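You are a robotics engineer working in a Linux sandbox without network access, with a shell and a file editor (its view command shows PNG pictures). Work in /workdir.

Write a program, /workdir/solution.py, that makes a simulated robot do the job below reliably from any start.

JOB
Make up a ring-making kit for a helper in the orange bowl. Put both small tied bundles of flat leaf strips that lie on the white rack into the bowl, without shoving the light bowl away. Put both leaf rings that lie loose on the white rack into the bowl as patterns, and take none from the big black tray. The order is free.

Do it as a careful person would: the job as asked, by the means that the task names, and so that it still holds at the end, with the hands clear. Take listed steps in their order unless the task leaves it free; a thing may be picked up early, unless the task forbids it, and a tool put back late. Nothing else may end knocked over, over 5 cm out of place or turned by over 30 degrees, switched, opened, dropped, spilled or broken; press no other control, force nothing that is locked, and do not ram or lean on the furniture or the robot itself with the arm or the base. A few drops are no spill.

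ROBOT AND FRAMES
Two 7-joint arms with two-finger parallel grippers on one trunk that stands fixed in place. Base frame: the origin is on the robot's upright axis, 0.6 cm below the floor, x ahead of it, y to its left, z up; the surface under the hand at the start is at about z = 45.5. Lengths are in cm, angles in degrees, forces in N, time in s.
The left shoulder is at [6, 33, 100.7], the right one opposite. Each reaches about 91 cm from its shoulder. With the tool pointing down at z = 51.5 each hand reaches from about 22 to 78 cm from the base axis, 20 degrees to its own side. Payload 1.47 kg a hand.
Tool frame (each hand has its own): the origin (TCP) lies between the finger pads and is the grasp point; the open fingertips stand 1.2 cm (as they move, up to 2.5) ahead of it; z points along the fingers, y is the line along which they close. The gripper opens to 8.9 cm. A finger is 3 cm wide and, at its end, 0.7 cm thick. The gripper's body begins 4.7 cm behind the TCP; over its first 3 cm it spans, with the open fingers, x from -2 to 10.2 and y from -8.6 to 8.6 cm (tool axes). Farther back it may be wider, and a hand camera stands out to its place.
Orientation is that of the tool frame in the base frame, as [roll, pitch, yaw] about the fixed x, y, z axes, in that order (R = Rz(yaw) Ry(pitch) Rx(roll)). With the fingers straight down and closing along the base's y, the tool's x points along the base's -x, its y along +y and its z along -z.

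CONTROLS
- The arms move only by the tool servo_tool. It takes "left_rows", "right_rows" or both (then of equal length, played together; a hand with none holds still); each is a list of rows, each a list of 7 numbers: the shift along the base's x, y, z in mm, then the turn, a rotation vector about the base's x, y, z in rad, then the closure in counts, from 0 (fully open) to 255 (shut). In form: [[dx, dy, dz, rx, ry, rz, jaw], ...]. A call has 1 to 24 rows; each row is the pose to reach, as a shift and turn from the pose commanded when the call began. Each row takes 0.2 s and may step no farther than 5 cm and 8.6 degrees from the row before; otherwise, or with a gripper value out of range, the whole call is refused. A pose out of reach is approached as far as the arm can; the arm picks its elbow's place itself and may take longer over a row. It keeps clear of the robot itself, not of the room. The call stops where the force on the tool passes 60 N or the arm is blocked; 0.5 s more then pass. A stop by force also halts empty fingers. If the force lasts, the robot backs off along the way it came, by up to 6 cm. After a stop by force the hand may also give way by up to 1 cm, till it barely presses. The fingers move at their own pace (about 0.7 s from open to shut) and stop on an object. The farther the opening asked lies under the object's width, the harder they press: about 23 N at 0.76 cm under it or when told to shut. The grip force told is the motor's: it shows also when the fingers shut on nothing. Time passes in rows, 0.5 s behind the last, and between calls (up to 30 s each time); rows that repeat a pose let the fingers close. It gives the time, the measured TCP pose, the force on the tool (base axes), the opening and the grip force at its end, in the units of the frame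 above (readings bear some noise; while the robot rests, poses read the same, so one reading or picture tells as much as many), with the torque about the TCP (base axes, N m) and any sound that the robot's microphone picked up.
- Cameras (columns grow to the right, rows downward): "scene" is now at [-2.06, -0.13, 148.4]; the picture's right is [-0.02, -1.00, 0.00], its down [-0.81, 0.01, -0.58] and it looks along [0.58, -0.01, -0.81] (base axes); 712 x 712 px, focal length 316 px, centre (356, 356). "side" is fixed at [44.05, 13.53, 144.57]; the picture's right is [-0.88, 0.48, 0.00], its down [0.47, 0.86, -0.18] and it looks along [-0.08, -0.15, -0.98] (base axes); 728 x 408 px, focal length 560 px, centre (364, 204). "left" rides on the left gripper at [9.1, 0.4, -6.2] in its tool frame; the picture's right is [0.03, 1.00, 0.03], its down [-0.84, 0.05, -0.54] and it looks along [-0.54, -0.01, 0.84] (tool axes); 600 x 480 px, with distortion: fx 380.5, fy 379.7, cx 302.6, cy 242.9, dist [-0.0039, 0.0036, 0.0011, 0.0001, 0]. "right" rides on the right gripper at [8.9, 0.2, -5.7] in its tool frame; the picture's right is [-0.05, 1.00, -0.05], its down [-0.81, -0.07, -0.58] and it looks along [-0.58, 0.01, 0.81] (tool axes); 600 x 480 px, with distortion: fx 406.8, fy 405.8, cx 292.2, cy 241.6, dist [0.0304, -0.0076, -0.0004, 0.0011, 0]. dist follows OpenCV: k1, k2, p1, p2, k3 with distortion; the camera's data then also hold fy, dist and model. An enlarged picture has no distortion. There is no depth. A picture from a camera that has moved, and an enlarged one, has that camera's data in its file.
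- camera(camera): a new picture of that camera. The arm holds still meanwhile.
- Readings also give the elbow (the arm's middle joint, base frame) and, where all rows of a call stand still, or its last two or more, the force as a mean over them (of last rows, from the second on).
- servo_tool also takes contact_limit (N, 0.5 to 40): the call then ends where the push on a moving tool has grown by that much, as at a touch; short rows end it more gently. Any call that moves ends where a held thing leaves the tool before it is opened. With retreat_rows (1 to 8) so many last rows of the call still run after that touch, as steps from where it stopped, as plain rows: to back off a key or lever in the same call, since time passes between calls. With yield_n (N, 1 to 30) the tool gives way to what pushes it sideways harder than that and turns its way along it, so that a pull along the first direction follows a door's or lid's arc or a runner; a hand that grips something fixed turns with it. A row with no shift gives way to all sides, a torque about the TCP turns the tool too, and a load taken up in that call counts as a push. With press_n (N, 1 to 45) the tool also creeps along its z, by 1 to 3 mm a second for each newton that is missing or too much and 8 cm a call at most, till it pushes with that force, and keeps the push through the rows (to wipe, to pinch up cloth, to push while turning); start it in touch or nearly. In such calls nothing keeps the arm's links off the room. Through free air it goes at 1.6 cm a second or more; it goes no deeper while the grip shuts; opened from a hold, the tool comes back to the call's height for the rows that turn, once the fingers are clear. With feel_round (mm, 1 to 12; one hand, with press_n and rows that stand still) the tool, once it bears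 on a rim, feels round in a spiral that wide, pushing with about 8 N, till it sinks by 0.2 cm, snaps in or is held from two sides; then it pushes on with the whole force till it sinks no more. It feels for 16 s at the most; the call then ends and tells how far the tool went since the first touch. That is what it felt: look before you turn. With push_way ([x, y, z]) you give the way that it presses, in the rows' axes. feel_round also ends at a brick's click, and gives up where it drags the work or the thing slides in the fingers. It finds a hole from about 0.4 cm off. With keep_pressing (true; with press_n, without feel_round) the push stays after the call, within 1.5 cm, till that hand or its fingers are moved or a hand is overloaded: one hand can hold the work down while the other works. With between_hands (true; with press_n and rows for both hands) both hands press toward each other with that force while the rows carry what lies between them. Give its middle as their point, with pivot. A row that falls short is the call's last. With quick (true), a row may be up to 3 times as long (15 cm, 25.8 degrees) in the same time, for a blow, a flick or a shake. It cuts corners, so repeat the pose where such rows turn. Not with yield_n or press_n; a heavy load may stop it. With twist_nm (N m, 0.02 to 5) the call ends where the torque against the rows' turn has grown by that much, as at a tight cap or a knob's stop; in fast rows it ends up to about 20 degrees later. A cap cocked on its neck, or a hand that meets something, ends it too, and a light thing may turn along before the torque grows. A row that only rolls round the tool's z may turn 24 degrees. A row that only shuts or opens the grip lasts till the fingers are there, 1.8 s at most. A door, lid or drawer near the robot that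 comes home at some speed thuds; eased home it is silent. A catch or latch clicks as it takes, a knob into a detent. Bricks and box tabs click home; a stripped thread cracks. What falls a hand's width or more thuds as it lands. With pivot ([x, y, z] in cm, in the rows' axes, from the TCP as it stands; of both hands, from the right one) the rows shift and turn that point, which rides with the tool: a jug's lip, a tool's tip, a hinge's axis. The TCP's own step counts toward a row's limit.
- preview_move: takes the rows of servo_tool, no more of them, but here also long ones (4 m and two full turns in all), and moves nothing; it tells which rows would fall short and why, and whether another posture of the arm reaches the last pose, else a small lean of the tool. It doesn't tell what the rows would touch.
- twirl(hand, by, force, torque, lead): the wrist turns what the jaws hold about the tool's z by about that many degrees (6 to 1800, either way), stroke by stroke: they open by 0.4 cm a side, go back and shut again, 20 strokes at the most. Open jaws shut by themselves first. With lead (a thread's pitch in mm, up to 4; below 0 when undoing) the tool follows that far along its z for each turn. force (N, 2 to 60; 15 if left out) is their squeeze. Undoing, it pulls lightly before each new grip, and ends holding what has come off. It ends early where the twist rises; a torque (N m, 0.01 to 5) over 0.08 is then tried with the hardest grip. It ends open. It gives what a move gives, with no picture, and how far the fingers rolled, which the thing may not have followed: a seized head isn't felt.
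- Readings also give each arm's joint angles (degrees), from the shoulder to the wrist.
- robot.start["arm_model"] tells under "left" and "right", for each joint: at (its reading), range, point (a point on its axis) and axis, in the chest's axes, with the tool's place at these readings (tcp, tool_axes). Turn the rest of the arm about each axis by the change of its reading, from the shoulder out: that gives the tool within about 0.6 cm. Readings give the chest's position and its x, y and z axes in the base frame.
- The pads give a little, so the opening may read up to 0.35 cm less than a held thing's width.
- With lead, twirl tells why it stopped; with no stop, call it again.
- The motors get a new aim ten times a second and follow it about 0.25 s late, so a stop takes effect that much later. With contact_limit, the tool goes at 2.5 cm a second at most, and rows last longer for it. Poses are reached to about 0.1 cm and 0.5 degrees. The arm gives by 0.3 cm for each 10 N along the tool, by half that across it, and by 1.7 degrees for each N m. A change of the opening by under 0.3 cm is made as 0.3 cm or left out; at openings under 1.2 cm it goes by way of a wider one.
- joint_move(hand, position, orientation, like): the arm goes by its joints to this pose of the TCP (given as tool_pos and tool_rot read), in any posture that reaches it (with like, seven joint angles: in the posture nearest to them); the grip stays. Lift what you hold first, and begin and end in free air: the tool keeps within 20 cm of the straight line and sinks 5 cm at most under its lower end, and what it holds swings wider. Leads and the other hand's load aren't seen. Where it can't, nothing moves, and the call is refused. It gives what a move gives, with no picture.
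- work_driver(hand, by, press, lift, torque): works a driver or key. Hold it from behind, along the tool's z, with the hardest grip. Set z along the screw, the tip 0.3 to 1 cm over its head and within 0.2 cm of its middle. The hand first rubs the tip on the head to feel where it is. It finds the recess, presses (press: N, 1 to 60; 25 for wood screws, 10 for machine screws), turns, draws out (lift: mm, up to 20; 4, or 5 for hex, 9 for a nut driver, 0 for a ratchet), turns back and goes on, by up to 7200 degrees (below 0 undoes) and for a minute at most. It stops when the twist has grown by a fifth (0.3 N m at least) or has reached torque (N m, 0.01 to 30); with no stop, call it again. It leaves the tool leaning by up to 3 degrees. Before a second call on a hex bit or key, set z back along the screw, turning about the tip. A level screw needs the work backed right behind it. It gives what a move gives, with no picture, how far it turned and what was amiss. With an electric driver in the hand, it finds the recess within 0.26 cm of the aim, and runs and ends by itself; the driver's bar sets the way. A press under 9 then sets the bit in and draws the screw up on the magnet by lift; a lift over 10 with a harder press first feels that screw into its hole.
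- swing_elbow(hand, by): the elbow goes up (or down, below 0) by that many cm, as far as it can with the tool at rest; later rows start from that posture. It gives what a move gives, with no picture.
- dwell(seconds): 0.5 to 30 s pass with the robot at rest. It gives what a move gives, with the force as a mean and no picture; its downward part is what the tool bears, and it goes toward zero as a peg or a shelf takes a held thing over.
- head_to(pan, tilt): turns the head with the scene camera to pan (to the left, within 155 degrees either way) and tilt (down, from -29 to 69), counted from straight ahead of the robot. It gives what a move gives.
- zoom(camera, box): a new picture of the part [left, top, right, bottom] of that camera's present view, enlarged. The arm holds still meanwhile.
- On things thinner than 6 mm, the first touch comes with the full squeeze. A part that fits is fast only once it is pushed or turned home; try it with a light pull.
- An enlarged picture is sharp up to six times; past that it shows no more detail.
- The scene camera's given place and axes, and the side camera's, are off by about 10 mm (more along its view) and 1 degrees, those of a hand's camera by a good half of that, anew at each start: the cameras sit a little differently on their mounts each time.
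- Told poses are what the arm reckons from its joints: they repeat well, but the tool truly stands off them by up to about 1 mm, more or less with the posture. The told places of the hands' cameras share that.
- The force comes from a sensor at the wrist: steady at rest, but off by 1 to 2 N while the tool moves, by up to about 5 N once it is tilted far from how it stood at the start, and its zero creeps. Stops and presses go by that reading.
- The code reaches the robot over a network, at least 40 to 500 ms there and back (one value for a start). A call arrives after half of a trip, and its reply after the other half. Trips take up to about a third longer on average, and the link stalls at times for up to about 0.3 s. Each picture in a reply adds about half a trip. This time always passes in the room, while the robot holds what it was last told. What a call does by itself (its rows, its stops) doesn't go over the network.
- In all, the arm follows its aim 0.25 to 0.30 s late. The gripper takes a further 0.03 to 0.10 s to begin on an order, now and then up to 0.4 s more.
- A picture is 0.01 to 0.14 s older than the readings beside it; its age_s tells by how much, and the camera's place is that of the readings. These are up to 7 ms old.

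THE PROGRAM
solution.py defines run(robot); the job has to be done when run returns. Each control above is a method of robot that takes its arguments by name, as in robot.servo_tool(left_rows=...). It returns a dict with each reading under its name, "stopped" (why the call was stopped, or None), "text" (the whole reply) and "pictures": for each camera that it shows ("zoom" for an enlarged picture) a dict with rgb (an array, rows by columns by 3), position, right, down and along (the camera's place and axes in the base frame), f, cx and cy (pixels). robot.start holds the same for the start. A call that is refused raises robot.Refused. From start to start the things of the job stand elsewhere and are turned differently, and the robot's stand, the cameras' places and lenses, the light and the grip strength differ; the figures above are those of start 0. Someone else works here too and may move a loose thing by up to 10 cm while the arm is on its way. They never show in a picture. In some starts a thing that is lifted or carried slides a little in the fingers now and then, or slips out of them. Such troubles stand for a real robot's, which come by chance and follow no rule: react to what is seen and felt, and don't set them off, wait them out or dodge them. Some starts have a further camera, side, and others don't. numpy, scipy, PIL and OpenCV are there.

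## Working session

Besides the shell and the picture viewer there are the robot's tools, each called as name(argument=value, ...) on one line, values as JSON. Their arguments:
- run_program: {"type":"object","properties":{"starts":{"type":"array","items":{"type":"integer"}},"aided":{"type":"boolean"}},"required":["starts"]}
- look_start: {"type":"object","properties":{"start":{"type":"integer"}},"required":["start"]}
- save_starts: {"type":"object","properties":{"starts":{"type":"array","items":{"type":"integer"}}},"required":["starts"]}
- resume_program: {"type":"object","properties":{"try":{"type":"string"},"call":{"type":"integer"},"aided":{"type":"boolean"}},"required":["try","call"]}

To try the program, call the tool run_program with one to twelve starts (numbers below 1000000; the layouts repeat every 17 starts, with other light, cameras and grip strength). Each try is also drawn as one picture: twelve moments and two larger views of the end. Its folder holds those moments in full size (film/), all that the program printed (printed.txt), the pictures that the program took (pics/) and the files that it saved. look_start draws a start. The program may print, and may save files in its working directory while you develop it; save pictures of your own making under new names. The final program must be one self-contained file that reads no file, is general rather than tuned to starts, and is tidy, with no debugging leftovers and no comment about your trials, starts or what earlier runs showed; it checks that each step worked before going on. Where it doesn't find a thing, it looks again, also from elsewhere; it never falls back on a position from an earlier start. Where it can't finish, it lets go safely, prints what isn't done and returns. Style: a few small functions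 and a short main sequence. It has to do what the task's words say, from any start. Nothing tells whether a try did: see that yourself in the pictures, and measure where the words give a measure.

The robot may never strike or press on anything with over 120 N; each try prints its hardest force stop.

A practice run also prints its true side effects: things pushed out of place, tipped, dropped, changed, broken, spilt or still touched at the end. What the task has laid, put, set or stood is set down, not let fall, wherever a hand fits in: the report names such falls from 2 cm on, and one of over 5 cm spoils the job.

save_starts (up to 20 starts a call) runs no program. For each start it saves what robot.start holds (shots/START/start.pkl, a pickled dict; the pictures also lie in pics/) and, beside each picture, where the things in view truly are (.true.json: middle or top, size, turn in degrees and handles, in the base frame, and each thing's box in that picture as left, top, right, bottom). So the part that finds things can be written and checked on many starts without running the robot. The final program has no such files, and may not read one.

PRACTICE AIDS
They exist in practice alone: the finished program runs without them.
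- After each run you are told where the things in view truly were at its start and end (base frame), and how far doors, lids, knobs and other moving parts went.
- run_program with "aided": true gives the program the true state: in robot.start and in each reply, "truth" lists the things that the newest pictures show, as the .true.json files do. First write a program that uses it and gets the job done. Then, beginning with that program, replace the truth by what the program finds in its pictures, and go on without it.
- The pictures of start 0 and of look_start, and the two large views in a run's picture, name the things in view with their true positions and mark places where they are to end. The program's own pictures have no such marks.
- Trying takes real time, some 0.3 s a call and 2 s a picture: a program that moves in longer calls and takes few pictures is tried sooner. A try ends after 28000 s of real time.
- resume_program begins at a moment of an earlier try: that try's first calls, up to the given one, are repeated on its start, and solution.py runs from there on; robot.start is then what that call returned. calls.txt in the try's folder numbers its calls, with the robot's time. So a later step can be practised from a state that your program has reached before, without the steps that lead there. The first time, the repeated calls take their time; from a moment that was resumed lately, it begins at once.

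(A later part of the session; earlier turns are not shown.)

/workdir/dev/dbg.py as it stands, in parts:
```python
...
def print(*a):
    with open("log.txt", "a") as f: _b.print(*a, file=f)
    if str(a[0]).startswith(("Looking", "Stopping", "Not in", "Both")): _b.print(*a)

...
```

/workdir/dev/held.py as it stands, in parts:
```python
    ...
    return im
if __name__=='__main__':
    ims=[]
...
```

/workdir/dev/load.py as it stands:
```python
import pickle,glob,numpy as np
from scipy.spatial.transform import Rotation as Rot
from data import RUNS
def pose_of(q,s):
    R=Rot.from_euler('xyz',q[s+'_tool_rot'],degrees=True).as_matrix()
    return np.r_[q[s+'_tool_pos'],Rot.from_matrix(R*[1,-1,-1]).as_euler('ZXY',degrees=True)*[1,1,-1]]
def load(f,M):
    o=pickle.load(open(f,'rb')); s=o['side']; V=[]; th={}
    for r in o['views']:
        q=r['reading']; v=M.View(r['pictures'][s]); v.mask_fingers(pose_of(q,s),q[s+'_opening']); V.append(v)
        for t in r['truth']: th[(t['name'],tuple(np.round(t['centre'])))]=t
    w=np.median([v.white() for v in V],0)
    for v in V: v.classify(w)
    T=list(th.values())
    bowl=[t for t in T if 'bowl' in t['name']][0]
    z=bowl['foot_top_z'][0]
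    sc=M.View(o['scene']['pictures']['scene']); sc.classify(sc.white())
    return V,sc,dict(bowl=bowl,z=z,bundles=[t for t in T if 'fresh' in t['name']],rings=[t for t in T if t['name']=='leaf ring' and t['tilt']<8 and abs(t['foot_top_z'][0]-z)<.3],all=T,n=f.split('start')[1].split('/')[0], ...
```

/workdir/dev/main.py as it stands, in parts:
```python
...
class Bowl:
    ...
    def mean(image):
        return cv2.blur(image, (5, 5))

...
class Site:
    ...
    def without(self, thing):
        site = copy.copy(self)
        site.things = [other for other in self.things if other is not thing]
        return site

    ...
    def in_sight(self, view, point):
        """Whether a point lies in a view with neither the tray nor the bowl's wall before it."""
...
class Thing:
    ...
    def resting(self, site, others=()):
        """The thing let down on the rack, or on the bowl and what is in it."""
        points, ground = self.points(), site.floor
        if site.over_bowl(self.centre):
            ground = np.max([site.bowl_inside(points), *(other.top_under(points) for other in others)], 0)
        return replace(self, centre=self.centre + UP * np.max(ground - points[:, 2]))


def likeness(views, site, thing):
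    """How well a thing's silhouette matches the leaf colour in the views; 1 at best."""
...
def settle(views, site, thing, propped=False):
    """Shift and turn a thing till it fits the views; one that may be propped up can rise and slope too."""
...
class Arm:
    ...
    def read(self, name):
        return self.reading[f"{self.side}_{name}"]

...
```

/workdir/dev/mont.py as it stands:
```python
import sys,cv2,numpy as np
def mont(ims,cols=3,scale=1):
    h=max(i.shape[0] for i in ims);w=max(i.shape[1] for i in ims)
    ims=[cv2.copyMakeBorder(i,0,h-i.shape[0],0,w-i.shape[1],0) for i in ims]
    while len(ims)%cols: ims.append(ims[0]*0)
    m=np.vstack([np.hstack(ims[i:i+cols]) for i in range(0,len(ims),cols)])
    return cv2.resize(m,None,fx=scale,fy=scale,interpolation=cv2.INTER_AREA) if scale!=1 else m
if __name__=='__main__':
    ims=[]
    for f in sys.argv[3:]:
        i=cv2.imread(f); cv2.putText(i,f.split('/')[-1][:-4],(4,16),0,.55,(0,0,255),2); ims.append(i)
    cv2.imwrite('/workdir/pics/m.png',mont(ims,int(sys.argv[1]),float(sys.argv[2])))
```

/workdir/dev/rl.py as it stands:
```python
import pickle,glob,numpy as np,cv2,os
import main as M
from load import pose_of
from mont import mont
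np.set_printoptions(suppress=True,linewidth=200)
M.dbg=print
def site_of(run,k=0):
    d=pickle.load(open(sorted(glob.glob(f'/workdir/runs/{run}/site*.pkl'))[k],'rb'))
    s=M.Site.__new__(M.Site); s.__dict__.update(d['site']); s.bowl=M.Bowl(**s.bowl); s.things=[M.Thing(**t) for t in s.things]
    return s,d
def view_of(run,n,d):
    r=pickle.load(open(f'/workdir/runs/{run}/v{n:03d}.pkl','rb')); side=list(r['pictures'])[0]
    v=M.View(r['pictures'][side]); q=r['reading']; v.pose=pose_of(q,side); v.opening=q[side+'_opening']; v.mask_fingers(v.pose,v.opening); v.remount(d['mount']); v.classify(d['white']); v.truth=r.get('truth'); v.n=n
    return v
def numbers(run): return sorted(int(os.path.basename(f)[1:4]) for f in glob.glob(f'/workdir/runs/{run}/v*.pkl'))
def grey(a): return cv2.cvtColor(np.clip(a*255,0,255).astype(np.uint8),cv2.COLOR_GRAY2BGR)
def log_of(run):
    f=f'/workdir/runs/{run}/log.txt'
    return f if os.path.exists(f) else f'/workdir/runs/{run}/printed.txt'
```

```bash
cd /workdir; cat > solution.py <<'EOF'
import numpy as np
def run(robot):
    def close(o, n=2):
        r = robot.servo_tool(right_rows=[[0,0,0,0,0,0,255*(1-o/8.89)]]*n)
        print(o, r["right_opening"], r["right_grip_force"], r["stopped"]); return r
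    r = close(3.16)
    print(r["text"][:900])
    print([t for t in robot.camera(camera="right")["truth"] if t["name"]=="leaf ring" and t["centre"][0]>66 and t["centre"][1]>-12])
    close(5.5)
    print([t for t in robot.camera(camera="right")["truth"] if t["name"]=="leaf ring" and t["centre"][0]>66 and t["centre"][1]>-12])
EOF
```

```text
(no output)
```

resume_program(try="016_start19", call=31, aided=true)

```text
start 19: the program ran to its end; ended at 58 s after 4 calls; force stops 0; side effects: stray ring broken; the hand isn't clear of stray ring; picture: runs/017_start19/film.png
truly, at the start (base frame, cm): fresh strip bundle middle [37.8, -11.3, 44.9], turned 6.0 degrees; orange bowl middle [38.8, 11.8, 46.7], turned -100.0 degrees; fresh strip bundle middle [50.6, -2.5, 44.9], turned 1.0 degrees; leaf ring middle [54.0, -10.8, 45.2], turned -73.0 degrees; leaf ring middle [68.3, -8.7, 45.3], turned -89.0 degrees; leaf strip middle [64.5, 16.7, 55.2], turned -119.0 degrees; leaf strip middle [60.9, 18.9, 52.5], turned -87.0 degrees; leaf strip middle [67.6, 24.1, 55.4], turned -83.0 degrees; leaf strip middle [67.8, 16.7, 55.5], turned -68.0 degrees; leaf strip middle [64.1, 29.7, 54.9], turned -85.0 degrees; leaf strip middle [67.4, 25.6, 55.2], turned -66.0 degrees; leaf strip middle [67.7, 27.4, 55.7], turned -110.0 degrees; leaf strip middle [61.5, 28.0, 52.6], turned -80.0 degrees; leaf strip middle [71.0, 18.6, 55.4], turned -101.0 degrees; leaf strip middle [69.9, 15.5, 54.8], turned -168.0 degrees; leaf strip middle [69.3, 28.3, 55.1], turned -26.0 degrees
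truly, at the end (base frame, cm): fresh strip bundle middle [37.8, -11.3, 44.9], turned 6.0 degrees; orange bowl middle [38.8, 11.8, 46.7], turned -100.0 degrees; fresh strip bundle middle [50.6, -2.5, 44.9], turned 1.0 degrees; leaf ring middle [54.0, -10.8, 45.2], turned -73.0 degrees; leaf ring middle [68.5, -8.6, 45.3], turned -79.0 degrees; leaf strip middle [63.8, -10.2, 43.6], turned -15.0 degrees; rib offcut middle [67.8, -13.6, 43.6], turned 9.0 degrees; leaf strip middle [68.5, -3.5, 43.6], turned -1.0 degrees; rib offcut middle [74.7, -12.4, 43.6], turned 143.0 degrees; leaf strip middle [72.7, -0.4, 45.0], turned -22.0 degrees; leaf strip middle [64.5, 0.9, 44.1], turned -28.0 degrees; rib offcut middle [77.8, -12.4, 43.6], turned 143.0 degrees; leaf strip middle [73.2, 0.6, 44.6], turned -11.0 degrees; leaf ring middle [67.6, -21.0, 47.6], turned 27.0 degrees; leaf strip middle [68.1, 2.7, 43.8], turned -7.0 degrees; leaf strip middle [79.1, -5.5, 44.9], turned 19.0 degrees
3.16 3.2 2.8 stopped in row 2 (right hand): the held thing left the tool; the commanded pose is now the measured one
clock: 56.8
left_tool_pos: [41.98, 44.98, 85.04]
left_tool_rot: [-179.9, 0.1, -99.9]
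left_wrist_force: [0.0, 0.1, -0.1]
left_mean force: [0.1, 0.1, -0.07]
left_moment: [-0.01, -0.02, 0.01]
left_opening: 8.89
left_grip_force: 0.1
left_joint angles: [-23.3, -6.5, 4.9, 145.3, 0.8, 41.0, -119.0]
left_elbow: [7.89, 33.3, 130.4]
right_tool_pos: [67.52, -8.94, 47.39]
right_tool_rot: [173.9, -17.8, 36.0]
right_wrist_force: [-0.1, 0.0, 0.2]
right_mean force: [-0.22, 0.03, 0.5]
right_moment: [0.01, -0.01, 0.0]
right_opening: 3.2
right_grip_force: 2.8
right_joint angles: [34.3, 91.1, -13.9, 62.7, 43.4, 11.1, -40.0]
right_elbow: [30.81, -17.59, 95.0]
right joints allow a turn about the tool's z of: [220.0, -200.0]
chest position: [-0.02, -0.0, 100.71]
chest axes: [[1.0, 0.0, 0.0], [0.0, 1.0, 0.0], [0.0, 0.0, 1.0]]
head pan, tilt: [8.4, 62.3]
stopped in row 2 (right hand): the held thing left the too
[{'name': 'leaf ring', 'centre': [68.4, -8.6, 45.3], 'size': [4.1, 3.9, 3.3], 'yaw': -79.0, 'tilt': 5, 'foot_top_z': [43.5, 47.2]}]
5.5 5.47 0.1 None
[{'name': 'leaf ring', 'centre': [68.5, -8.6, 45.3], 'size': [4.1, 3.9, 3.3], 'yaw': -79.0, 'tilt': 3, 'foot_top_z': [43.5, 47.1]}]
```

```bash
cd /workdir; ls runs/017_start19/pics; python3 -c "
import cv2,glob,numpy as np
fs=sorted(glob.glob('runs/017_start19/pics/*right.png')); print(fs)
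ims=[cv2.resize(cv2.imread(f)[120:400,130:470],None,fx=2,fy=2,interpolation=cv2.INTER_CUBIC) for f in fs]
cv2.imwrite('pics/m.png',np.hstack(ims))"
echo; for f in runs/01[0-6]*/; do g=$f/log.txt; [ -f $g ] || g=$f/printed.txt; python3 - "$g" <<'EOF'
import sys,re
L=open(sys.argv[1]).read().split('\n'); out=[]
for i,l in enumerate(L):
    if l.startswith('close look') and ' ring ' in l and i+3<len(L) and L[i+1].startswith('  #') and L[i+2].startswith('  #'):
        out.append(' '.join(re.search(r'open (\S+ \S+)',x)[1] for x in L[i+1:i+4] if 'open' in x and x.startswith('  #')))
r=[l for l in L if l.startswith('SITE')]
print(sys.argv[1][5:17], re.search(r'\] (\S+) rim',r[0])[1] if r else '', ' | '.join(out))
EOF
done
```

```text
041_right.json
041_right.png
043_right.json
043_right.png
['runs/017_start19/pics/041_right.png', 'runs/017_start19/pics/043_right.png']

010_start1//  
010_start11/  
010_start13/  
010_start15/  
010_start16/  
010_start2//  
010_start3//  
010_start4//  
010_start5//  
010_start7//  
011_start0// 10.04 5.68 0.1 3.55 5.4 | 5.2 0.0 3.52 3.9
012_start0// 10.04 5.59 0.1 3.6 5.0 3.6 5.2 | 5.2 0.0 3.52 3.9 3.52 3.9
013_start24/ 9.18 5.08 0.0 3.28 7.3 3.28 7.6 | 4.88 0.1 3.2 7.1 3.2 5.9
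013_start25/ 9.02 5.07 0.1 3.09 4.4 3.09 4.5 | 5.07 0.1 3.03 3.4 3.03 3.0
013_start27/ 9.38 5.21 0.0 3.31 6.5 3.31 6.9 | 4.99 0.1 3.24 5.4 3.24 5.2
014_start21/ 9.16 5.19 0.0 3.12 4.9 3.12 5.1 | 4.88 0.1 3.08 4.2 3.08 4.5
014_start22/ 8.77 4.88 0.0 3.0 5.4 3.0 5.3 | 4.75 0.1 3.04 5.6 3.0 5.6
014_start23/ 9.01 4.99 0.0 3.07 3.2 3.07 4.0 | 4.81 0.0 3.07 3.0 3.07 3.2
014_start25/ 9.02 5.01 0.1 3.0 2.9 3.0 2.7 | 4.89 0.1 3.0 3.0 3.0 3.0
014_start27/ 9.36 5.21 0.1 3.24 5.9 3.24 5.0 | 5.21 0.1 3.31 9.6 3.31 9.6
014_start30/ 10.18 5.4 0.0 3.4 2.1 3.4 2.3 | 5.36 0.2 3.47 4.3 3.47 4.1
015_start25/ 9.03 
016_start17/ 9.98 5.4 0.0 3.55 10.3 3.48 8.0 | 5.4 0.0 3.43 6.6 3.43 6.2
016_start18/ 9.52 5.2 0.1 3.4 8.7 3.4 8.5 | 4.96 0.0 3.4 8.9 3.4 8.8
016_start19/ 9.87 5.47 0.0 3.2 3.1 3.2 0.9 | 5.08 0.2 3.38 0.2 5.08 0.0 | 5.4 0.1 3.24 2.4 3.2 1.4 | 0.0 23.0 0.0 22.4 0.0 22.1 | 0.0 23.0 0.0 22.7 0.0 22.5 | 5.18 0.0 3.13 1.8 3.13 1.5
016_start20/ 9.84 5.28 0.0 3.36 4.2 3.36 4.9 | 5.2 0.0 3.2 2.4 3.2 2.6
016_start26/ 9.79 5.4 0.1 3.37 5.9 3.37 6.1 | 5.07 0.1 3.4 5.9 3.4 6.6
016_start28/ 9.1 5.01 0.0 3.36 9.4 3.36 9.5 | 4.84 0.0 3.25 8.9 3.25 9.1
016_start29/ 9.45 5.19 0.0 3.4 10.2 3.4 9.5 | 5.0 0.0 3.36 8.5 3.36 9.0
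016_start31/ 9.51 5.28 0.0 3.2 5.2 3.2 5.1 | 5.04 0.0 3.23 6.1 3.23 5.4
016_start32/ 9.78 5.28 0.0 3.36 8.1 3.36 8.2 | 5.2 0.1 3.4 6.9 3.4 6.8
016_start33/ 9.38 5.08 0.0 3.29 8.4 3.29 8.7 | 5.0 0.1 3.18 4.8 3.18 5.4
```

View /workdir/pics/m.png

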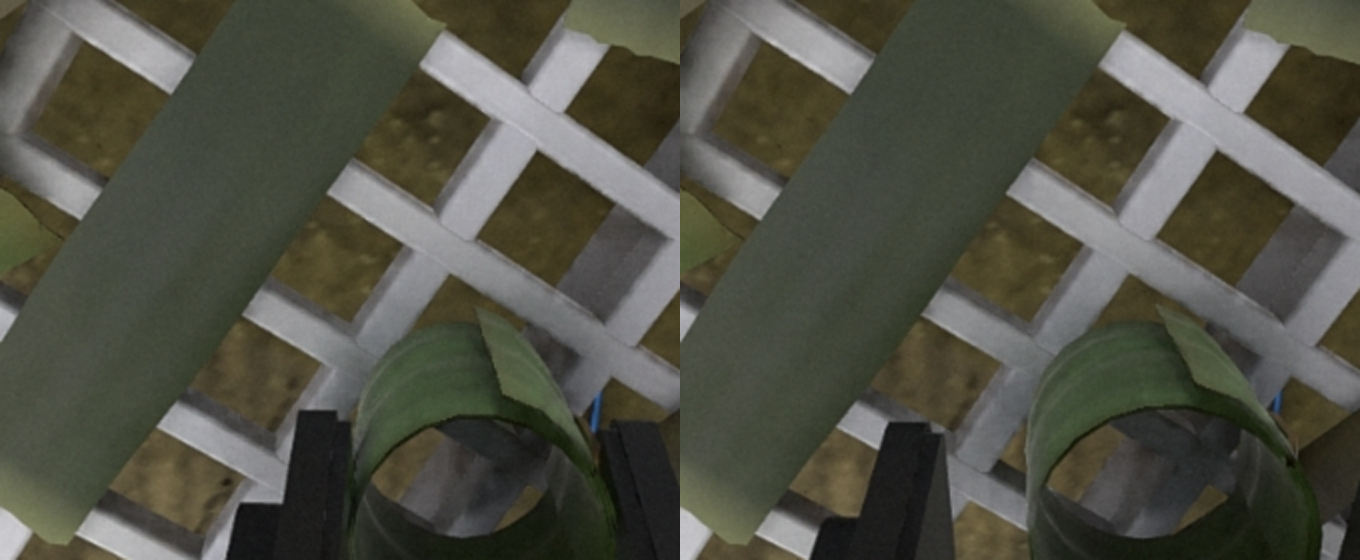

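```bash
cd /workdir; cat > solution.py <<'EOF'
import numpy as np
def run(robot):
    side = "right" if robot.start["right_tool_pos"][2] < robot.start["left_tool_pos"][2] else "left"
    def close(o, n=2):
        return robot.servo_tool(**{side+"_rows":[[0,0,0,0,0,0,255*(1-o/8.89)]]*n})
    out=[]
    for o in np.arange(4.3, 2.2, -0.1):
        close(o+0.45, 1)
        r = close(o)
        out.append("%.1f:%.2f/%.1f%s" % (o, r[side+"_opening"], r[side+"_grip_force"], "!" if r["stopped"] else ""))
    print(*out)
EOF
grep -n "close look" -A2 runs/016_start17/log.txt | head -12 | cut -c1-200; grep -n "close look" -A2 runs/016_start20/log.txt | head -8 | cut -c1-200;  grep -n "close look" -A2 runs/016_start29/log.txt | head -8 | cut -c1-200
```

```text
28:close look #28 ring [68.74 -2.56 47.21] [-9.  0.  0.] score 0.66 err [ 0.04  0.04 -0.19] yaw -90.0 tilt 3
29-  #29 t50 l [ 65.6  -0.7  55.3 -37.    3.   24. ] err 0.03 [ 39  78  -7  75  42   5 -41] F [-0.1, -0.3, -0.1] open 5.4 0.1 
30-bowl now None
31:close look #30 ring [68.72 -2.49 47.21] [-1.  0.  0.] score 0.65 err [ 0.02  0.11 -0.19] yaw -90.0 tilt 3
32-  #31 t53 l [ 67.9  -2.   49.4 -37.    3.   24. ] err 0.07 [ 39  96 -13  50  38  13 -30] F [0.0, -0.2, 0.5] open 5.4 0.0 
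33-  #32 t55 l [ 67.9  -2.   49.4 -36.7   3.2  24. ] err 0.15 [ 39  96 -13  50  38  12 -30] F [-0.2, -0.2, 3.2] open 3.55 10.3 
--
57:close look #50 ring [52.48 -2.6  47.21] [4. 0. 0.] score 0.87 err [ 0.08 -0.    0.01] yaw -81.0 tilt 0
58-  #51 t85 l [  53.    -1.8   55.6 -150.     3.     6. ] err 0.11 [  6  75  33  85 -49  35 -91] F [0.1, 0.0, 0.1] open 5.4 0.1 
59-bowl now None
60:close look #52 ring [52.56 -2.55 47.21] [-4.  0.  0.] score 0.93 err [0.16 0.05 0.01] yaw -81.0 tilt 0
61-  #53 t89 l [  52.7   -2.4   49.2 -150.     3.     6. ] err 0.07 [ 10  85  31  75 -50  33 -92] F [-0.2, 0.3, -0.3] open 5.4 0.0 
28:close look #28 ring [65.17  1.08 44.68] [12.  0.  0.] score 0.68 err [ 0.07  0.08 -0.42] yaw -87.0 tilt 4
29-  #29 t52 l [ 62.9   2.6  53.  -43.1   3.   18. ] err 0.03 [ 36  76  -6  80  43   8 -49] F [1.2, -0.8, 0.3] open 5.28 0.0 
30-bowl now None
31:close look #30 ring [65.1   1.05 44.68] [6. 0. 0.] score 0.76 err [-0.    0.05 -0.42] yaw -87.0 tilt 4
32-  #31 t56 l [ 64.5   1.5  46.8 -43.1   3.   18. ] err 0.04 [ 37  92  -9  60  39  12 -42] F [1.5, -0.9, 0.7] open 5.28 0.0 
33-  #32 t58 l [ 64.5   1.4  46.8 -43.3   3.2  18.1] err 0.05 [ 37  92  -9  60  39  12 -42] F [1.1, -0.9, 1.3] open 3.36 4.2 
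--
57:close look #50 ring [53.27  2.75 44.68] [2. 0. 0.] score 0.88 err [ 0.17  0.15 -0.42] yaw -82.0 tilt 3
28:close look #28 ring [ 67.92 -11.15  46.01] [6. 0. 0.] score 0.76 err [ 0.02 -0.15 -0.19] yaw -90.0 tilt 4
29-  #29 t51 r [ 66.4 -12.2  54.5  48.2  -3.   12. ] err 0.18 [ 24  73  -5  80  28  16 -51] F [0.2, 0.2, 0.5] open 5.19 0.0 
30-bowl now None
31:close look #30 ring [ 67.87 -11.18  46.01] [7. 0. 0.] score 0.84 err [-0.03 -0.18 -0.19] yaw -90.0 tilt 4
32-  #31 t55 r [ 67.5 -11.4  48.2  48.2  -3.   12. ] err 0.07 [ 24  87  -6  64  26  18 -48] F [0.2, 0.1, -0.1] open 5.19 0.0 
33-  #32 t56 r [ 67.4 -11.5  48.1  48.4  -2.9  12.1] err 0.02 [ 24  87  -6  64  26  18 -48] F [0.5, -0.3, 1.4] open 3.4 10.2 
--
57:close look #50 ring [ 52.68 -12.78  46.01] [2. 0. 0.] score 0.92 err [ 0.08 -0.08 -0.09] yaw -100.0 tilt 0
```

resume_program(try="016_start19", call=31)

```text
start 19: the program ran to its end; ended at 111 s after 42 calls; force stops 0; side effects: stray ring broken; stray ring is still touched; picture: runs/018_start19/film.png
truly, at the start (base frame, cm): fresh strip bundle middle [37.8, -11.3, 44.9], turned 6.0 degrees; orange bowl middle [38.8, 11.8, 46.7], turned -100.0 degrees; fresh strip bundle middle [50.6, -2.5, 44.9], turned 1.0 degrees; leaf ring middle [54.0, -10.8, 45.2], turned -73.0 degrees; leaf ring middle [68.3, -8.7, 45.3], turned -89.0 degrees; leaf strip middle [64.5, 16.7, 55.2], turned -119.0 degrees; leaf strip middle [60.9, 18.9, 52.5], turned -87.0 degrees; leaf strip middle [67.6, 24.1, 55.4], turned -83.0 degrees; leaf strip middle [67.8, 16.7, 55.5], turned -68.0 degrees; leaf strip middle [64.1, 29.7, 54.9], turned -85.0 degrees; leaf strip middle [67.4, 25.6, 55.2], turned -66.0 degrees; leaf strip middle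 [67.7, 27.4, 55.7], turned -110.0 degrees; leaf strip middle [61.5, 28.0, 52.6], turned -80.0 degrees; leaf strip middle [71.0, 18.6, 55.4], turned -101.0 degrees; leaf strip middle [69.9, 15.5, 54.8], turned -168.0 degrees; leaf strip middle [69.3, 28.3, 55.1], turned -26.0 degrees
truly, at the end (base frame, cm): fresh strip bundle middle [37.8, -11.3, 44.9], turned 6.0 degrees; orange bowl middle [38.8, 11.8, 46.7], turned -100.0 degrees; fresh strip bundle middle [50.6, -2.5, 44.9], turned 1.0 degrees; leaf ring middle [54.0, -10.8, 45.2], turned -73.0 degrees; leaf ring middle [69.0, -7.9, 45.3], turned -79.0 degrees; leaf strip middle [63.9, -9.8, 43.6], turned -18.0 degrees; leaf strip middle [68.5, -3.5, 43.6], turned -1.0 degrees; rib offcut middle [74.7, -12.4, 43.6], turned 143.0 degrees; leaf strip middle [72.7, -0.4, 45.0], turned -22.0 degrees; leaf strip middle [64.5, 0.9, 44.1], turned -28.0 degrees; leaf strip middle [73.2, 0.6, 44.6], turned -11.0 degrees; rib offcut middle [77.8, -12.4, 43.6], turned 143.0 degrees; leaf strip middle [68.1, 2.7, 43.8], turned -7.0 degrees; leaf ring middle [67.6, -21.0, 47.6], turned 27.0 degrees; leaf strip middle [79.1, -5.5, 44.9], turned 19.0 degrees; leaf strip middle [72.9, 2.6, 44.4], turned 22.0 degrees
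4.3:4.28/0.1 4.2:4.21/0.1 4.1:4.07/0.0 4.0:4.00/0.8 3.9:3.89/0.1! 3.8:3.82/0.4 3.7:3.71/0.6 3.6:3.56/1.5 3.5:3.53/1.8 3.4:3.24/3.0 3.3:3.60/1.1! 3.2:3.53/0.0! 3.1:3.20/6.1! 3.0:3.13/3.8! 2.9:2.77/4.3 2.8:2.74/5.5 2.7:2.81/4.0! 2.6:2.74/3.1! 2.5:2.41/21.9! 2.4:2.66/7.4! 2.3:2.52/5.4!
```

```bash
cd /workdir; cat > solution.py <<'EOF'
import numpy as np
def run(robot):
    side = "right" if robot.start["right_tool_pos"][2] < robot.start["left_tool_pos"][2] else "left"
    out=[]
    def close(o, n=2, dz=0):
        r = robot.servo_tool(**{side+"_rows":[[0,0,dz*(k+1)/n,0,0,0,255*(1-o/8.89)] for k in range(n)]})
        out.append("%.2f:%.2f/%.1f%s" % (o, r[side+"_opening"], r[side+"_grip_force"], " "+r["stopped"][:70] if r["stopped"] else ""))
    for o in (3.6,3.6,3.6): close(o)
    close(3.6,6,80); close(3.6); close(3.6)
    print(*out)
EOF
```

```text
(no output)
```

resume_program(try="016_start19", call=31)

```text
start 19: the program ran to its end; ended at 62 s after 6 calls; force stops 0; side effects: stray ring is still touched; picture: runs/019_start19/film.png
truly, at the start (base frame, cm): fresh strip bundle middle [37.8, -11.3, 44.9], turned 6.0 degrees; orange bowl middle [38.8, 11.8, 46.7], turned -100.0 degrees; fresh strip bundle middle [50.6, -2.5, 44.9], turned 1.0 degrees; leaf ring middle [54.0, -10.8, 45.2], turned -73.0 degrees; leaf ring middle [68.3, -8.7, 45.3], turned -89.0 degrees; leaf strip middle [64.5, 16.7, 55.2], turned -119.0 degrees; leaf strip middle [60.9, 18.9, 52.5], turned -87.0 degrees; leaf strip middle [67.6, 24.1, 55.4], turned -83.0 degrees; leaf strip middle [67.8, 16.7, 55.5], turned -68.0 degrees; leaf strip middle [64.1, 29.7, 54.9], turned -85.0 degrees; leaf strip middle [67.4, 25.6, 55.2], turned -66.0 degrees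; leaf strip middle [67.7, 27.4, 55.7], turned -110.0 degrees; leaf strip middle [61.5, 28.0, 52.6], turned -80.0 degrees; leaf strip middle [71.0, 18.6, 55.4], turned -101.0 degrees; leaf strip middle [69.9, 15.5, 54.8], turned -168.0 degrees; leaf strip middle [69.3, 28.3, 55.1], turned -26.0 degrees
truly, at the end (base frame, cm): fresh strip bundle middle [37.8, -11.3, 44.9], turned 6.0 degrees; orange bowl middle [38.8, 11.8, 46.7], turned -100.0 degrees; fresh strip bundle middle [50.6, -2.5, 44.9], turned 1.0 degrees; leaf ring middle [54.0, -10.8, 45.2], turned -73.0 degrees; leaf ring middle [68.3, -8.6, 53.4], turned -84.0 degrees; leaf strip middle [64.4, -10.2, 43.6], turned -18.0 degrees; leaf strip middle [68.5, -3.5, 43.6], turned -1.0 degrees; rib offcut middle [74.7, -12.4, 43.6], turned 143.0 degrees; leaf ring middle [67.6, -21.0, 47.6], turned 27.0 degrees; leaf strip middle [72.7, -0.4, 45.0], turned -22.0 degrees; leaf strip middle [64.5, 0.9, 44.1], turned -28.0 degrees; leaf ring middle [73.6, -20.7, 47.9], turned -47.0 degrees; leaf strip middle [73.2, 0.6, 44.6], turned -11.0 degrees; rib offcut middle [77.8, -12.4, 43.6], turned 143.0 degrees; leaf strip middle [79.1, -5.5, 44.9], turned 19.0 degrees; leaf strip middle [68.1, 2.7, 43.8], turned -7.0 degrees
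3.60:3.64/1.2 3.60:3.64/0.5 3.60:3.64/0.7 3.60:3.64/0.8 3.60:3.64/0.5 3.60:3.64/1.0
```

```bash
cd /workdir; sed -i 's/3\.6/3.36/g' solution.py; cd dev; python3 - <<'EOF'
from rl import *
for run in sorted(os.listdir('/workdir/runs')):
    if not run.startswith(('014','016','013')): continue
    try: s,d=site_of(run)
    except: continue
    tr={}
    for n in numbers(run)[:14]:
        for t in pickle.load(open(f'/workdir/runs/{run}/v{n:03d}.pkl','rb')).get('truth',[]):
            tr[(t['name'],tuple(np.round(t['centre'])))]=t
    out=[]
    for t in sorted(s.things,key=lambda t:-t.centre[0]):
        if t.kind=='ring':
            u=min((u for u in tr.values() if u['name']=='leaf ring'),key=lambda u:np.linalg.norm(u['centre']-t.centre))
            out.append((np.array(u['size'])/t.size).round(2))
    print(run,'%.2f'%(s.bowl.radius*.4),*out)
EOF
```

```text
013_start24 3.67 [1.12 1.03 1.07] [1.09 1.06 1.07]
013_start25 3.61 [1.03 0.97 0.99] [1.03 1.   0.99]
013_start27 3.75 [1.09 1.01 1.05] [1.07 1.04 1.05]
014_start21 3.66 [1.04 0.98 1.01] [1.04 0.98 1.01]
014_start22 3.51 [1.05 1.   1.02] [1.03 1.   1.02]
014_start23 3.60 [1.05 0.97 0.99] [1.03 1.   0.99]
014_start25 3.61 [1.03 0.97 0.99] [1.03 1.   0.99]
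014_start27 3.74 [1.1  1.02 1.05] [1.07 1.04 1.05]
014_start30 4.07 [1.03 0.98 1.  ] [1.03 0.98 1.  ]
016_start17 3.99 [1.05 1.   1.02] [1.05 1.   1.02]
016_start18 3.81 [1.1  1.05 1.07] [1.1  1.05 1.07]
016_start19 3.95 [1.04 0.99 1.  ] [1.04 0.99 1.  ]
016_start20 3.93 [1.04 0.99 1.  ] [1.04 0.99 1.  ]
016_start26 3.92 [1.05 1.   1.01] [1.05 1.   1.01]
016_start28 3.64 [1.13 1.07 1.08] [1.13 1.07 1.08]
016_start29 3.78 [1.11 1.03 1.07] [1.08 1.06 1.07]
016_start31 3.80 [1.13 1.05 1.07] [1.1  1.05 1.07]
016_start32 3.91 [1.07 1.02 1.04] [1.07 1.02 1.04]
016_start33 3.75 [1.12 1.04 1.08] [1.09 1.07 1.08]
```

resume_program(try="016_start19", call=31)

```text
start 19: the program ran to its end; ended at 63 s after 6 calls; force stops 0; side effects: stray ring is still touched; picture: runs/020_start19/film.png
truly, at the start (base frame, cm): fresh strip bundle middle [37.8, -11.3, 44.9], turned 6.0 degrees; orange bowl middle [38.8, 11.8, 46.7], turned -100.0 degrees; fresh strip bundle middle [50.6, -2.5, 44.9], turned 1.0 degrees; leaf ring middle [54.0, -10.8, 45.2], turned -73.0 degrees; leaf ring middle [68.3, -8.7, 45.3], turned -89.0 degrees; leaf strip middle [64.5, 16.7, 55.2], turned -119.0 degrees; leaf strip middle [60.9, 18.9, 52.5], turned -87.0 degrees; leaf strip middle [67.6, 24.1, 55.4], turned -83.0 degrees; leaf strip middle [67.8, 16.7, 55.5], turned -68.0 degrees; leaf strip middle [64.1, 29.7, 54.9], turned -85.0 degrees; leaf strip middle [67.4, 25.6, 55.2], turned -66.0 degrees; leaf strip middle [67.7, 27.4, 55.7], turned -110.0 degrees; leaf strip middle [61.5, 28.0, 52.6], turned -80.0 degrees; leaf strip middle [71.0, 18.6, 55.4], turned -101.0 degrees; leaf strip middle [69.9, 15.5, 54.8], turned -168.0 degrees; leaf strip middle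 [69.3, 28.3, 55.1], turned -26.0 degrees
truly, at the end (base frame, cm): fresh strip bundle middle [37.8, -11.3, 44.9], turned 6.0 degrees; orange bowl middle [38.8, 11.8, 46.7], turned -100.0 degrees; fresh strip bundle middle [50.6, -2.5, 44.9], turned 1.0 degrees; leaf ring middle [54.0, -10.8, 45.2], turned -73.0 degrees; leaf ring middle [68.4, -8.5, 53.2], turned -79.0 degrees; leaf strip middle [63.8, -10.2, 43.6], turned -16.0 degrees; leaf strip middle [68.5, -3.5, 43.6], turned -1.0 degrees; rib offcut middle [74.7, -12.4, 43.6], turned 143.0 degrees; leaf ring middle [67.6, -21.0, 47.6], turned 27.0 degrees; leaf strip middle [72.7, -0.4, 45.0], turned -22.0 degrees; leaf ring middle [73.6, -20.7, 47.9], turned -47.0 degrees; leaf strip middle [64.5, 0.9, 44.1], turned -28.0 degrees; leaf strip middle [73.2, 0.6, 44.6], turned -11.0 degrees; rib offcut middle [77.8, -12.4, 43.6], turned 143.0 degrees; leaf strip middle [79.1, -5.5, 44.9], turned 19.0 degrees; leaf ring middle [71.0, -23.7, 49.3], turned 55.0 degrees
3.36:3.49/1.4 stopped in row 2 (right hand): the held thing left the tool; the comma 3.36:3.49/1.2 3.36:3.49/1.1 3.36:3.49/1.4 3.36:3.49/1.0 3.36:3.49/1.7
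```

```bash
cd /workdir; cat > solution.py <<'EOF'
import numpy as np
def run(robot):
    side = "right" if robot.start["right_tool_pos"][2] < robot.start["left_tool_pos"][2] else "left"
    out=[]
    def close(o, n=2, dz=0):
        r = robot.servo_tool(**{side+"_rows":[[0,0,dz*(k+1)/n,0,0,0,255*(1-o/8.89)] for k in range(n)]})
        out.append("%.2f:%.2f/%.1f%s" % (o, r[side+"_opening"], r[side+"_grip_force"], "!" if r["stopped"] else ""))
    for o in (4.2,3.85,3.85,3.85,3.5,3.5,3.5,3.15,3.15,3.15): close(o)
    print(*out)
EOF
```

```text
(no output)
```

resume_program(try="016_start19", call=31)

```text
start 19: the program ran to its end; ended at 66 s after 10 calls; force stops 0; side effects: stray ring broken; stray ring is still touched; picture: runs/021_start19/film.png
truly, at the start (base frame, cm): fresh strip bundle middle [37.8, -11.3, 44.9], turned 6.0 degrees; orange bowl middle [38.8, 11.8, 46.7], turned -100.0 degrees; fresh strip bundle middle [50.6, -2.5, 44.9], turned 1.0 degrees; leaf ring middle [54.0, -10.8, 45.2], turned -73.0 degrees; leaf ring middle [68.3, -8.7, 45.3], turned -89.0 degrees; leaf strip middle [64.5, 16.7, 55.2], turned -119.0 degrees; leaf strip middle [60.9, 18.9, 52.5], turned -87.0 degrees; leaf strip middle [67.6, 24.1, 55.4], turned -83.0 degrees; leaf strip middle [67.8, 16.7, 55.5], turned -68.0 degrees; leaf strip middle [64.1, 29.7, 54.9], turned -85.0 degrees; leaf strip middle [67.4, 25.6, 55.2], turned -66.0 degrees; leaf strip middle [67.7, 27.4, 55.7], turned -110.0 degrees; leaf strip middle [61.5, 28.0, 52.6], turned -80.0 degrees; leaf strip middle [71.0, 18.6, 55.4], turned -101.0 degrees; leaf strip middle [69.9, 15.5, 54.8], turned -168.0 degrees; leaf strip middle [69.3, 28.3, 55.1], turned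 -26.0 degrees
truly, at the end (base frame, cm): fresh strip bundle middle [37.8, -11.3, 44.9], turned 6.0 degrees; orange bowl middle [38.8, 11.8, 46.7], turned -100.0 degrees; fresh strip bundle middle [50.6, -2.5, 44.9], turned 1.0 degrees; leaf ring middle [54.0, -10.8, 45.2], turned -73.0 degrees; leaf ring middle [68.5, -8.4, 45.3], turned -79.0 degrees; leaf strip middle [63.4, -9.7, 43.6], turned -17.0 degrees; leaf strip middle [68.5, -3.5, 43.6], turned -1.0 degrees; rib offcut middle [74.7, -12.4, 43.6], turned 143.0 degrees; leaf strip middle [72.7, -0.4, 45.0], turned -22.0 degrees; leaf strip middle [64.5, 0.9, 44.1], turned -28.0 degrees; leaf strip middle [73.2, 0.6, 44.6], turned -11.0 degrees; rib offcut middle [77.8, -12.4, 43.6], turned 143.0 degrees; leaf ring middle [67.6, -21.0, 47.6], turned 27.0 degrees; leaf strip middle [68.1, 2.7, 43.8], turned -7.0 degrees; leaf strip middle [79.1, -5.5, 44.9], turned 19.0 degrees; leaf strip middle [72.9, 2.6, 44.4], turned 22.0 degrees
4.20:4.21/0.0 3.85:3.74/1.9 3.85:3.74/1.2 3.85:3.74/0.7 3.50:3.74/0.1! 3.50:3.53/1.4 3.50:3.53/1.5 3.15:3.28/3.8! 3.15:3.20/1.8 3.15:3.20/1.9
```

```bash
cd /workdir/dev; cat > sizes.py <<'EOF'
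from rl import *; import re,sys
from dataclasses import replace
from multiprocessing import Pool
M.dbg=lambda *a:0
def best(views,s,t):
    c=[M.settle(views,s,replace(t,size=t.size*k).resting(s)) for k in np.arange(.92,1.2,.02)]
    return max(c,key=lambda t:t.score)
def one(run):
    try: s,d=site_of(run)
    except: return
    vs=[view_of(run,n,d) for n in numbers(run)[:12] if 'scene' not in pickle.load(open(f'/workdir/runs/{run}/v{n:03d}.pkl','rb'))['pictures']]
    tr=[t for v in vs for t in v.truth if t['name']=='leaf ring']
    out=[]
    for t in sorted(s.things,key=lambda t:-t.centre[0]):
        if t.kind=='ring':
            u=min(tr,key=lambda u:np.linalg.norm(u['centre']-t.centre)); w=np.mean(u['size'][:2])
            f=best([v for v in vs if s.in_sight(v,t.centre)],s.without(t),t)
            out.append('| %.2f (%.2f)'%(f.size[0]/w,f.score))
            for m in re.finditer(r'close look #(\d+) ring \[(.*?)\]',open(log_of(run)).read()):
                if np.linalg.norm(np.array(m[2].split(),float)-t.centre)<1:
                    f=best([view_of(run,int(m[1]),d)],s.without(t),t); out.append('%.2f'%(f.size[0]/w))
    return run+' true/nom %.2f '%(w/s.bowl.radius/.4)+' '.join(out)
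if __name__=='__main__':
    for r in Pool(4).imap(one,[r for r in sorted(os.listdir('/workdir/runs')) if r.startswith(('013','014','016'))]): print(r)
EOF
time OMP_NUM_THREADS=1 python3 sizes.py
```

```text
013_start24 true/nom 1.08 | 0.95 (0.72) 0.95 0.95 | 0.95 (0.81) 0.97 0.95
013_start25 true/nom 1.01 | 0.94 (0.88) 0.94 0.94 | 0.93 (0.81) 0.95 0.95
013_start27 true/nom 1.05 | 0.95 (0.82) 0.93 0.93 | 0.95 (0.77) 0.95 0.97
014_start21 true/nom 1.01 | 0.93 (0.86) 0.97 0.97 | 0.95 (0.81) 0.97 0.97
014_start22 true/nom 1.01 | 0.92 (0.86) 0.94 0.96 | 0.91 (0.75) 0.95 0.95
014_start23 true/nom 1.01 | 0.95 (0.87) 0.97 0.97 | 0.93 (0.83) 0.95 0.95
014_start25 true/nom 1.01 | 0.94 (0.88) 0.94 0.94 | 0.93 (0.82) 0.95 0.93
014_start27 true/nom 1.06 | 0.93 (0.83) 0.93 0.93 | 0.95 (0.79) 0.97 0.95
014_start30 true/nom 1.01 | 0.95 (0.87) 0.95 0.97 | 0.97 (0.81) 0.95 0.97
016_start17 true/nom 1.03 | 0.95 (0.83) 0.95 0.93 | 0.95 (0.83) 0.95 0.95
016_start18 true/nom 1.08 | 0.95 (0.87) 0.97 0.97 | 0.95 (0.82) 0.97 0.97
016_start19 true/nom 1.01 | 0.95 (0.87) 0.97 0.97 | 0.95 (0.86) 0.93 0.95 0.91 0.91
016_start20 true/nom 1.02 | 0.94 (0.86) 0.96 0.94 | 0.94 (0.82) 0.94 0.96
016_start26 true/nom 1.02 | 0.94 (0.84) 0.96 0.98 | 0.94 (0.80) 0.94 0.96
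016_start28 true/nom 1.10 | 0.95 (0.87) 0.97 0.97 | 0.95 (0.85) 0.93 0.95
016_start29 true/nom 1.07 | 0.93 (0.86) 0.95 0.95 | 0.93 (0.86) 0.93 0.95
016_start31 true/nom 1.08 | 0.93 (0.89) 0.97 0.95 | 0.95 (0.86) 0.96 0.96
016_start32 true/nom 1.05 | 0.94 (0.85) 0.95 0.95 | 0.95 (0.80) 0.94 0.95
016_start33 true/nom 1.08 | 0.94 (0.76) 0.94 0.94 | 0.94 (0.89) 0.96 0.96
real	0m25.661s
user	0m49.123s
sys	0m0.555s
```

```bash
cd /workdir/dev; cat > sizes2.py <<'EOF'
from rl import *; import re,sys
from dataclasses import replace
from multiprocessing import Pool
M.dbg=lambda *a:0
def best(views,s,t):
    c=[M.settle(views,s,replace(t,size=t.size*k).resting(s)) for k in np.arange(.88,1.2,.02)]
    return max(c,key=lambda t:M.likeness(views,s,t))
def one(run):
    s,d=site_of(run)
    vs=[view_of(run,n,d) for n in numbers(run)[:12] if 'scene' not in pickle.load(open(f'/workdir/runs/{run}/v{n:03d}.pkl','rb'))['pictures']]
    out=[]
    for t in sorted(s.things,key=lambda t:(t.kind,-t.centre[0])):
        u=min([u for v in vs for u in v.truth if u['name'] in('leaf ring','fresh strip bundle')],key=lambda u:np.linalg.norm(u['centre']-t.centre))
        o=s.without(t)
        if t.kind=='ring': t=replace(t,size=np.array([3.8,3.8,3.3])*s.bowl.radius/10)
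        f=best([v for v in vs if s.in_sight(v,t.centre)],o,t)
        out.append('| %s %s %.2f'%((np.array(u['size'])/t.size).round(2) if t.kind=='bundle' else '',(np.array(u['size'])/f.size).round(2),f.score))
    return run+' '.join(out)
if __name__=='__main__':
    for r in Pool(4).imap(one,[r for r in sorted(os.listdir('/workdir/runs')) if r.startswith(('014','016'))]): print(r)
EOF
OMP_NUM_THREADS=1 python3 sizes2.py; sed -n 146,162p ../runs/016_start26/log.txt | cut -c1-220; grep -n -B3 -A2 "blocked" ../runs/016_start26/log.txt | cut -c1-220
```

```text
014_start21| [1.01 1.05 1.03] [1.05 1.09 1.07] 0.93 | [1.01 1.05 1.03] [1.07 1.11 1.1 ] 0.88 |  [1.09 1.03 1.03] 0.87 |  [1.09 1.03 1.03] 0.82
014_start22| [1.   1.03 1.03] [1.07 1.1  1.1 ] 0.91 | [1.   1.03 1.03] [1.07 1.1  1.1 ] 0.86 |  [1.13 1.07 1.06] 0.86 |  [1.1  1.07 1.06] 0.75
014_start23| [1.   1.03 1.05] [1.05 1.08 1.09] 0.89 | [1.   1.03 1.05] [1.05 1.08 1.09] 0.92 |  [1.11 1.02 1.01] 0.88 |  [1.1  1.07 1.03] 0.83
014_start25| [1.   1.03 1.05] [1.04 1.08 1.09] 0.88 | [1.   1.03 1.05] [1.04 1.08 1.09] 0.93 |  [1.1  1.04 1.03] 0.89 |  [1.08 1.05 1.01] 0.83
014_start27| [1.01 1.05 1.05] [1.05 1.1  1.09] 0.92 | [1.01 1.05 1.05] [1.05 1.1  1.09] 0.88 |  [1.11 1.03 1.03] 0.84 |  [1.06 1.03 1.01] 0.80
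014_start30| [1.   1.05 1.04] [1.04 1.09 1.08] 0.88 | [1.   1.05 1.04] [1.04 1.09 1.08] 0.91 |  [1.09 1.03 1.01] 0.88 |  [1.06 1.01 0.99] 0.82
016_start17| [1.01 1.04 1.02] [1.05 1.09 1.06] 0.94 | [1.01 1.04 1.02] [1.05 1.09 1.06] 0.87 |  [1.11 1.06 1.03] 0.84 |  [1.09 1.03 1.01] 0.84
016_start18| [1.01 1.04 1.03] [1.07 1.1  1.1 ] 0.86 | [1.01 1.04 1.03] [1.05 1.08 1.07] 0.93 |  [1.08 1.02 1.  ] 0.88 |  [1.08 1.02 1.  ] 0.83
016_start19| [1.   1.03 1.03] [1.04 1.07 1.08] 0.87 | [1.   1.03 1.03] [1.04 1.07 1.08] 0.91 |  [1.09 1.04 1.01] 0.88 |  [1.09 1.04 1.01] 0.86
016_start20| [1.   1.03 1.04] [1.05 1.07 1.08] 0.91 | [1.   1.03 1.04] [1.05 1.07 1.08] 0.87 |  [1.08 1.02 1.  ] 0.87 |  [1.08 1.02 1.  ] 0.83
016_start26| [1.   1.04 1.04] [1.05 1.08 1.08] 0.92 | [1.   1.04 1.04] [1.05 1.08 1.08] 0.83 |  [1.1  1.05 1.02] 0.85 |  [1.1  1.05 1.02] 0.81
016_start28| [1.01 1.05 1.04] [1.05 1.1  1.08] 0.85 | [1.01 1.05 1.04] [1.05 1.1  1.08] 0.91 |  [1.1  1.04 1.02] 0.89 |  [1.08 1.02 1.  ] 0.86
016_start29| [1.   1.04 1.04] [1.07 1.11 1.1 ] 0.82 | [1.   1.04 1.04] [1.04 1.09 1.08] 0.90 |  [1.1  1.02 1.03] 0.87 |  [1.08 1.05 1.03] 0.86
016_start31| [1.01 1.04 1.03] [1.05 1.08 1.08] 0.91 | [1.01 1.04 1.03] [1.05 1.08 1.08] 0.87 |  [1.1  1.03 1.  ] 0.90 |  [1.08 1.03 1.  ] 0.87
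016_start32| [1.   1.04 1.04] [1.05 1.08 1.09] 0.81 | [1.   1.04 1.04] [1.05 1.08 1.09] 0.89 |  [1.11 1.06 1.03] 0.87 |  [1.09 1.03 1.01] 0.82
016_start33| [1.   1.05 1.05] [1.04 1.1  1.09] 0.91 | [1.   1.05 1.05] [1.04 1.1  1.09] 0.94 |  [1.11 1.03 1.04] 0.77 |  [1.07 1.04 1.02] 0.90
plan [ 43.6  -5.8  47.3   8.   -9.  -12. ] cost 2.02 strain 0.22 twist -28.0
preview every row is in reach
grip clearance [1.09 2.14 2.76 3.22] opening 5.18 shift 1.3
  #124 t196 r [ 46.   -3.5  59.9   8.   -9.  -12. ] err 0.10 [ 57  58 -22  99  26  44  14] F [0.0, -0.2, 0.1] open 5.22 0.0 
bowl now None
close look #125 bundle [42.01 -6.51 44.97] [9. 0. 0.] score 0.91 err [ 0.01 -0.01 -0.03] yaw 7.0 tilt 0
  #126 t197 r [ 45.   -4.7  53.6   8.   -9.  -12. ] err 0.04 [ 56  66 -19  96  30  38  12] F [0.1, -0.2, -0.1] open 5.22 0.0 
bowl now None
close look #127 bundle [41.92 -6.55 44.97] [8. 0. 0.] score 0.89 err [-0.08 -0.05 -0.03] yaw 7.0 tilt 0
  #128 t201 r [ 43.7  -5.9  47.3   8.   -9.  -12. ] err 0.05 [ 54  75 -16  92  31  33  11] F [0.1, 0.0, -0.2] open 5.22 0.0 
  #129 t202 r [ 43.7  -5.9  47.4   8.1  -9.  -11.9] err 0.06 [ 54  75 -16  92  31  33  11] F [-0.4, 0.2, 1.4] open 3.66 27.3 
  #130 t204 r [ 45.3  -4.2  56.2   8.1  -9.  -11.9] err 0.11 [ 56  63 -19  98  28  40  13] F [0.1, 0.1, -0.5] open 3.63 27.5 
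   hold 0.13 [-0.3  0.  -0.7] [ 1.  0. -1.]
  #132 t206 r [ 45.7  -3.8  58.7   8.1  -9.  -11.8] err 0.07 [ 58  60 -22  99  28  42  13] F [0.0, 0.1, -0.5] open 3.63 28.6 
  #133 t207 r [ 44.9  -4.7  53.7   8.1  -9.  -11.9] err 0.03 [ 56  66 -19  97  29  38  12] F [-0.1, 0.0, -0.6] open 3.63 28.5 
  #134 t211 r [ 43.7  -5.8  47.4   8.1  -9.  -11.9] err 0.04 [ 53  75 -16  92  30  32  12] F [0.1, -0.3, -0.4] open 3.63 27.7 
lowered #135 tcp [43.69 -5.82 47.42] | ndle [42.0, -6.4, 45.0] yaw 7.0 tilt 0 z [43.6, 46.3]
90-  #74 t132 r [ 27.6   3.1  59.4 175.4  -3.  -18. ] err 0.17 [ 92  51 -23 136  -1 -11 -96] F [-0.2, 0.0, -0.2] open 5.0 0.1 
91-bowl now None
92-close look #75 bundle [36.28  3.28 44.97] [175.   0.   0.] score 0.85 err [-0.12  0.18 -0.03] yaw 175.0 tilt 0
93:  #76 t133 r [ 29.6   3.4  53.3 175.4  -3.  -18. ] err 4.77 [ 90  54 -22 134  -2 -12 -95] F [-0.1, -0.8, -0.4] open 5.0 0.1 stopped in row 2 (right hand): the arm was blocked (arm near the robot's body); the commanded
94:Looking again: stopped in row 2 (right hand): the arm was blocked (arm near the robot's body); the commanded pose is now the measured one
95-  #77 t135 r [ 24.9   2.7  67.7 175.5  -2.9 -18.1] err 7.17 [ 94  48 -24 138  -2 -10 -95] F [-0.1, -0.1, -0.1] open 5.0 0.1 
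96-  #78 t136 r [ 43.4  17.2  73.3 138.4  -4.5  25.6] err 24.89 [ 94  48 -24 138  -2 -10 -95] F [-0.1, 0.0, -0.1] open 8.88 0.1 
```

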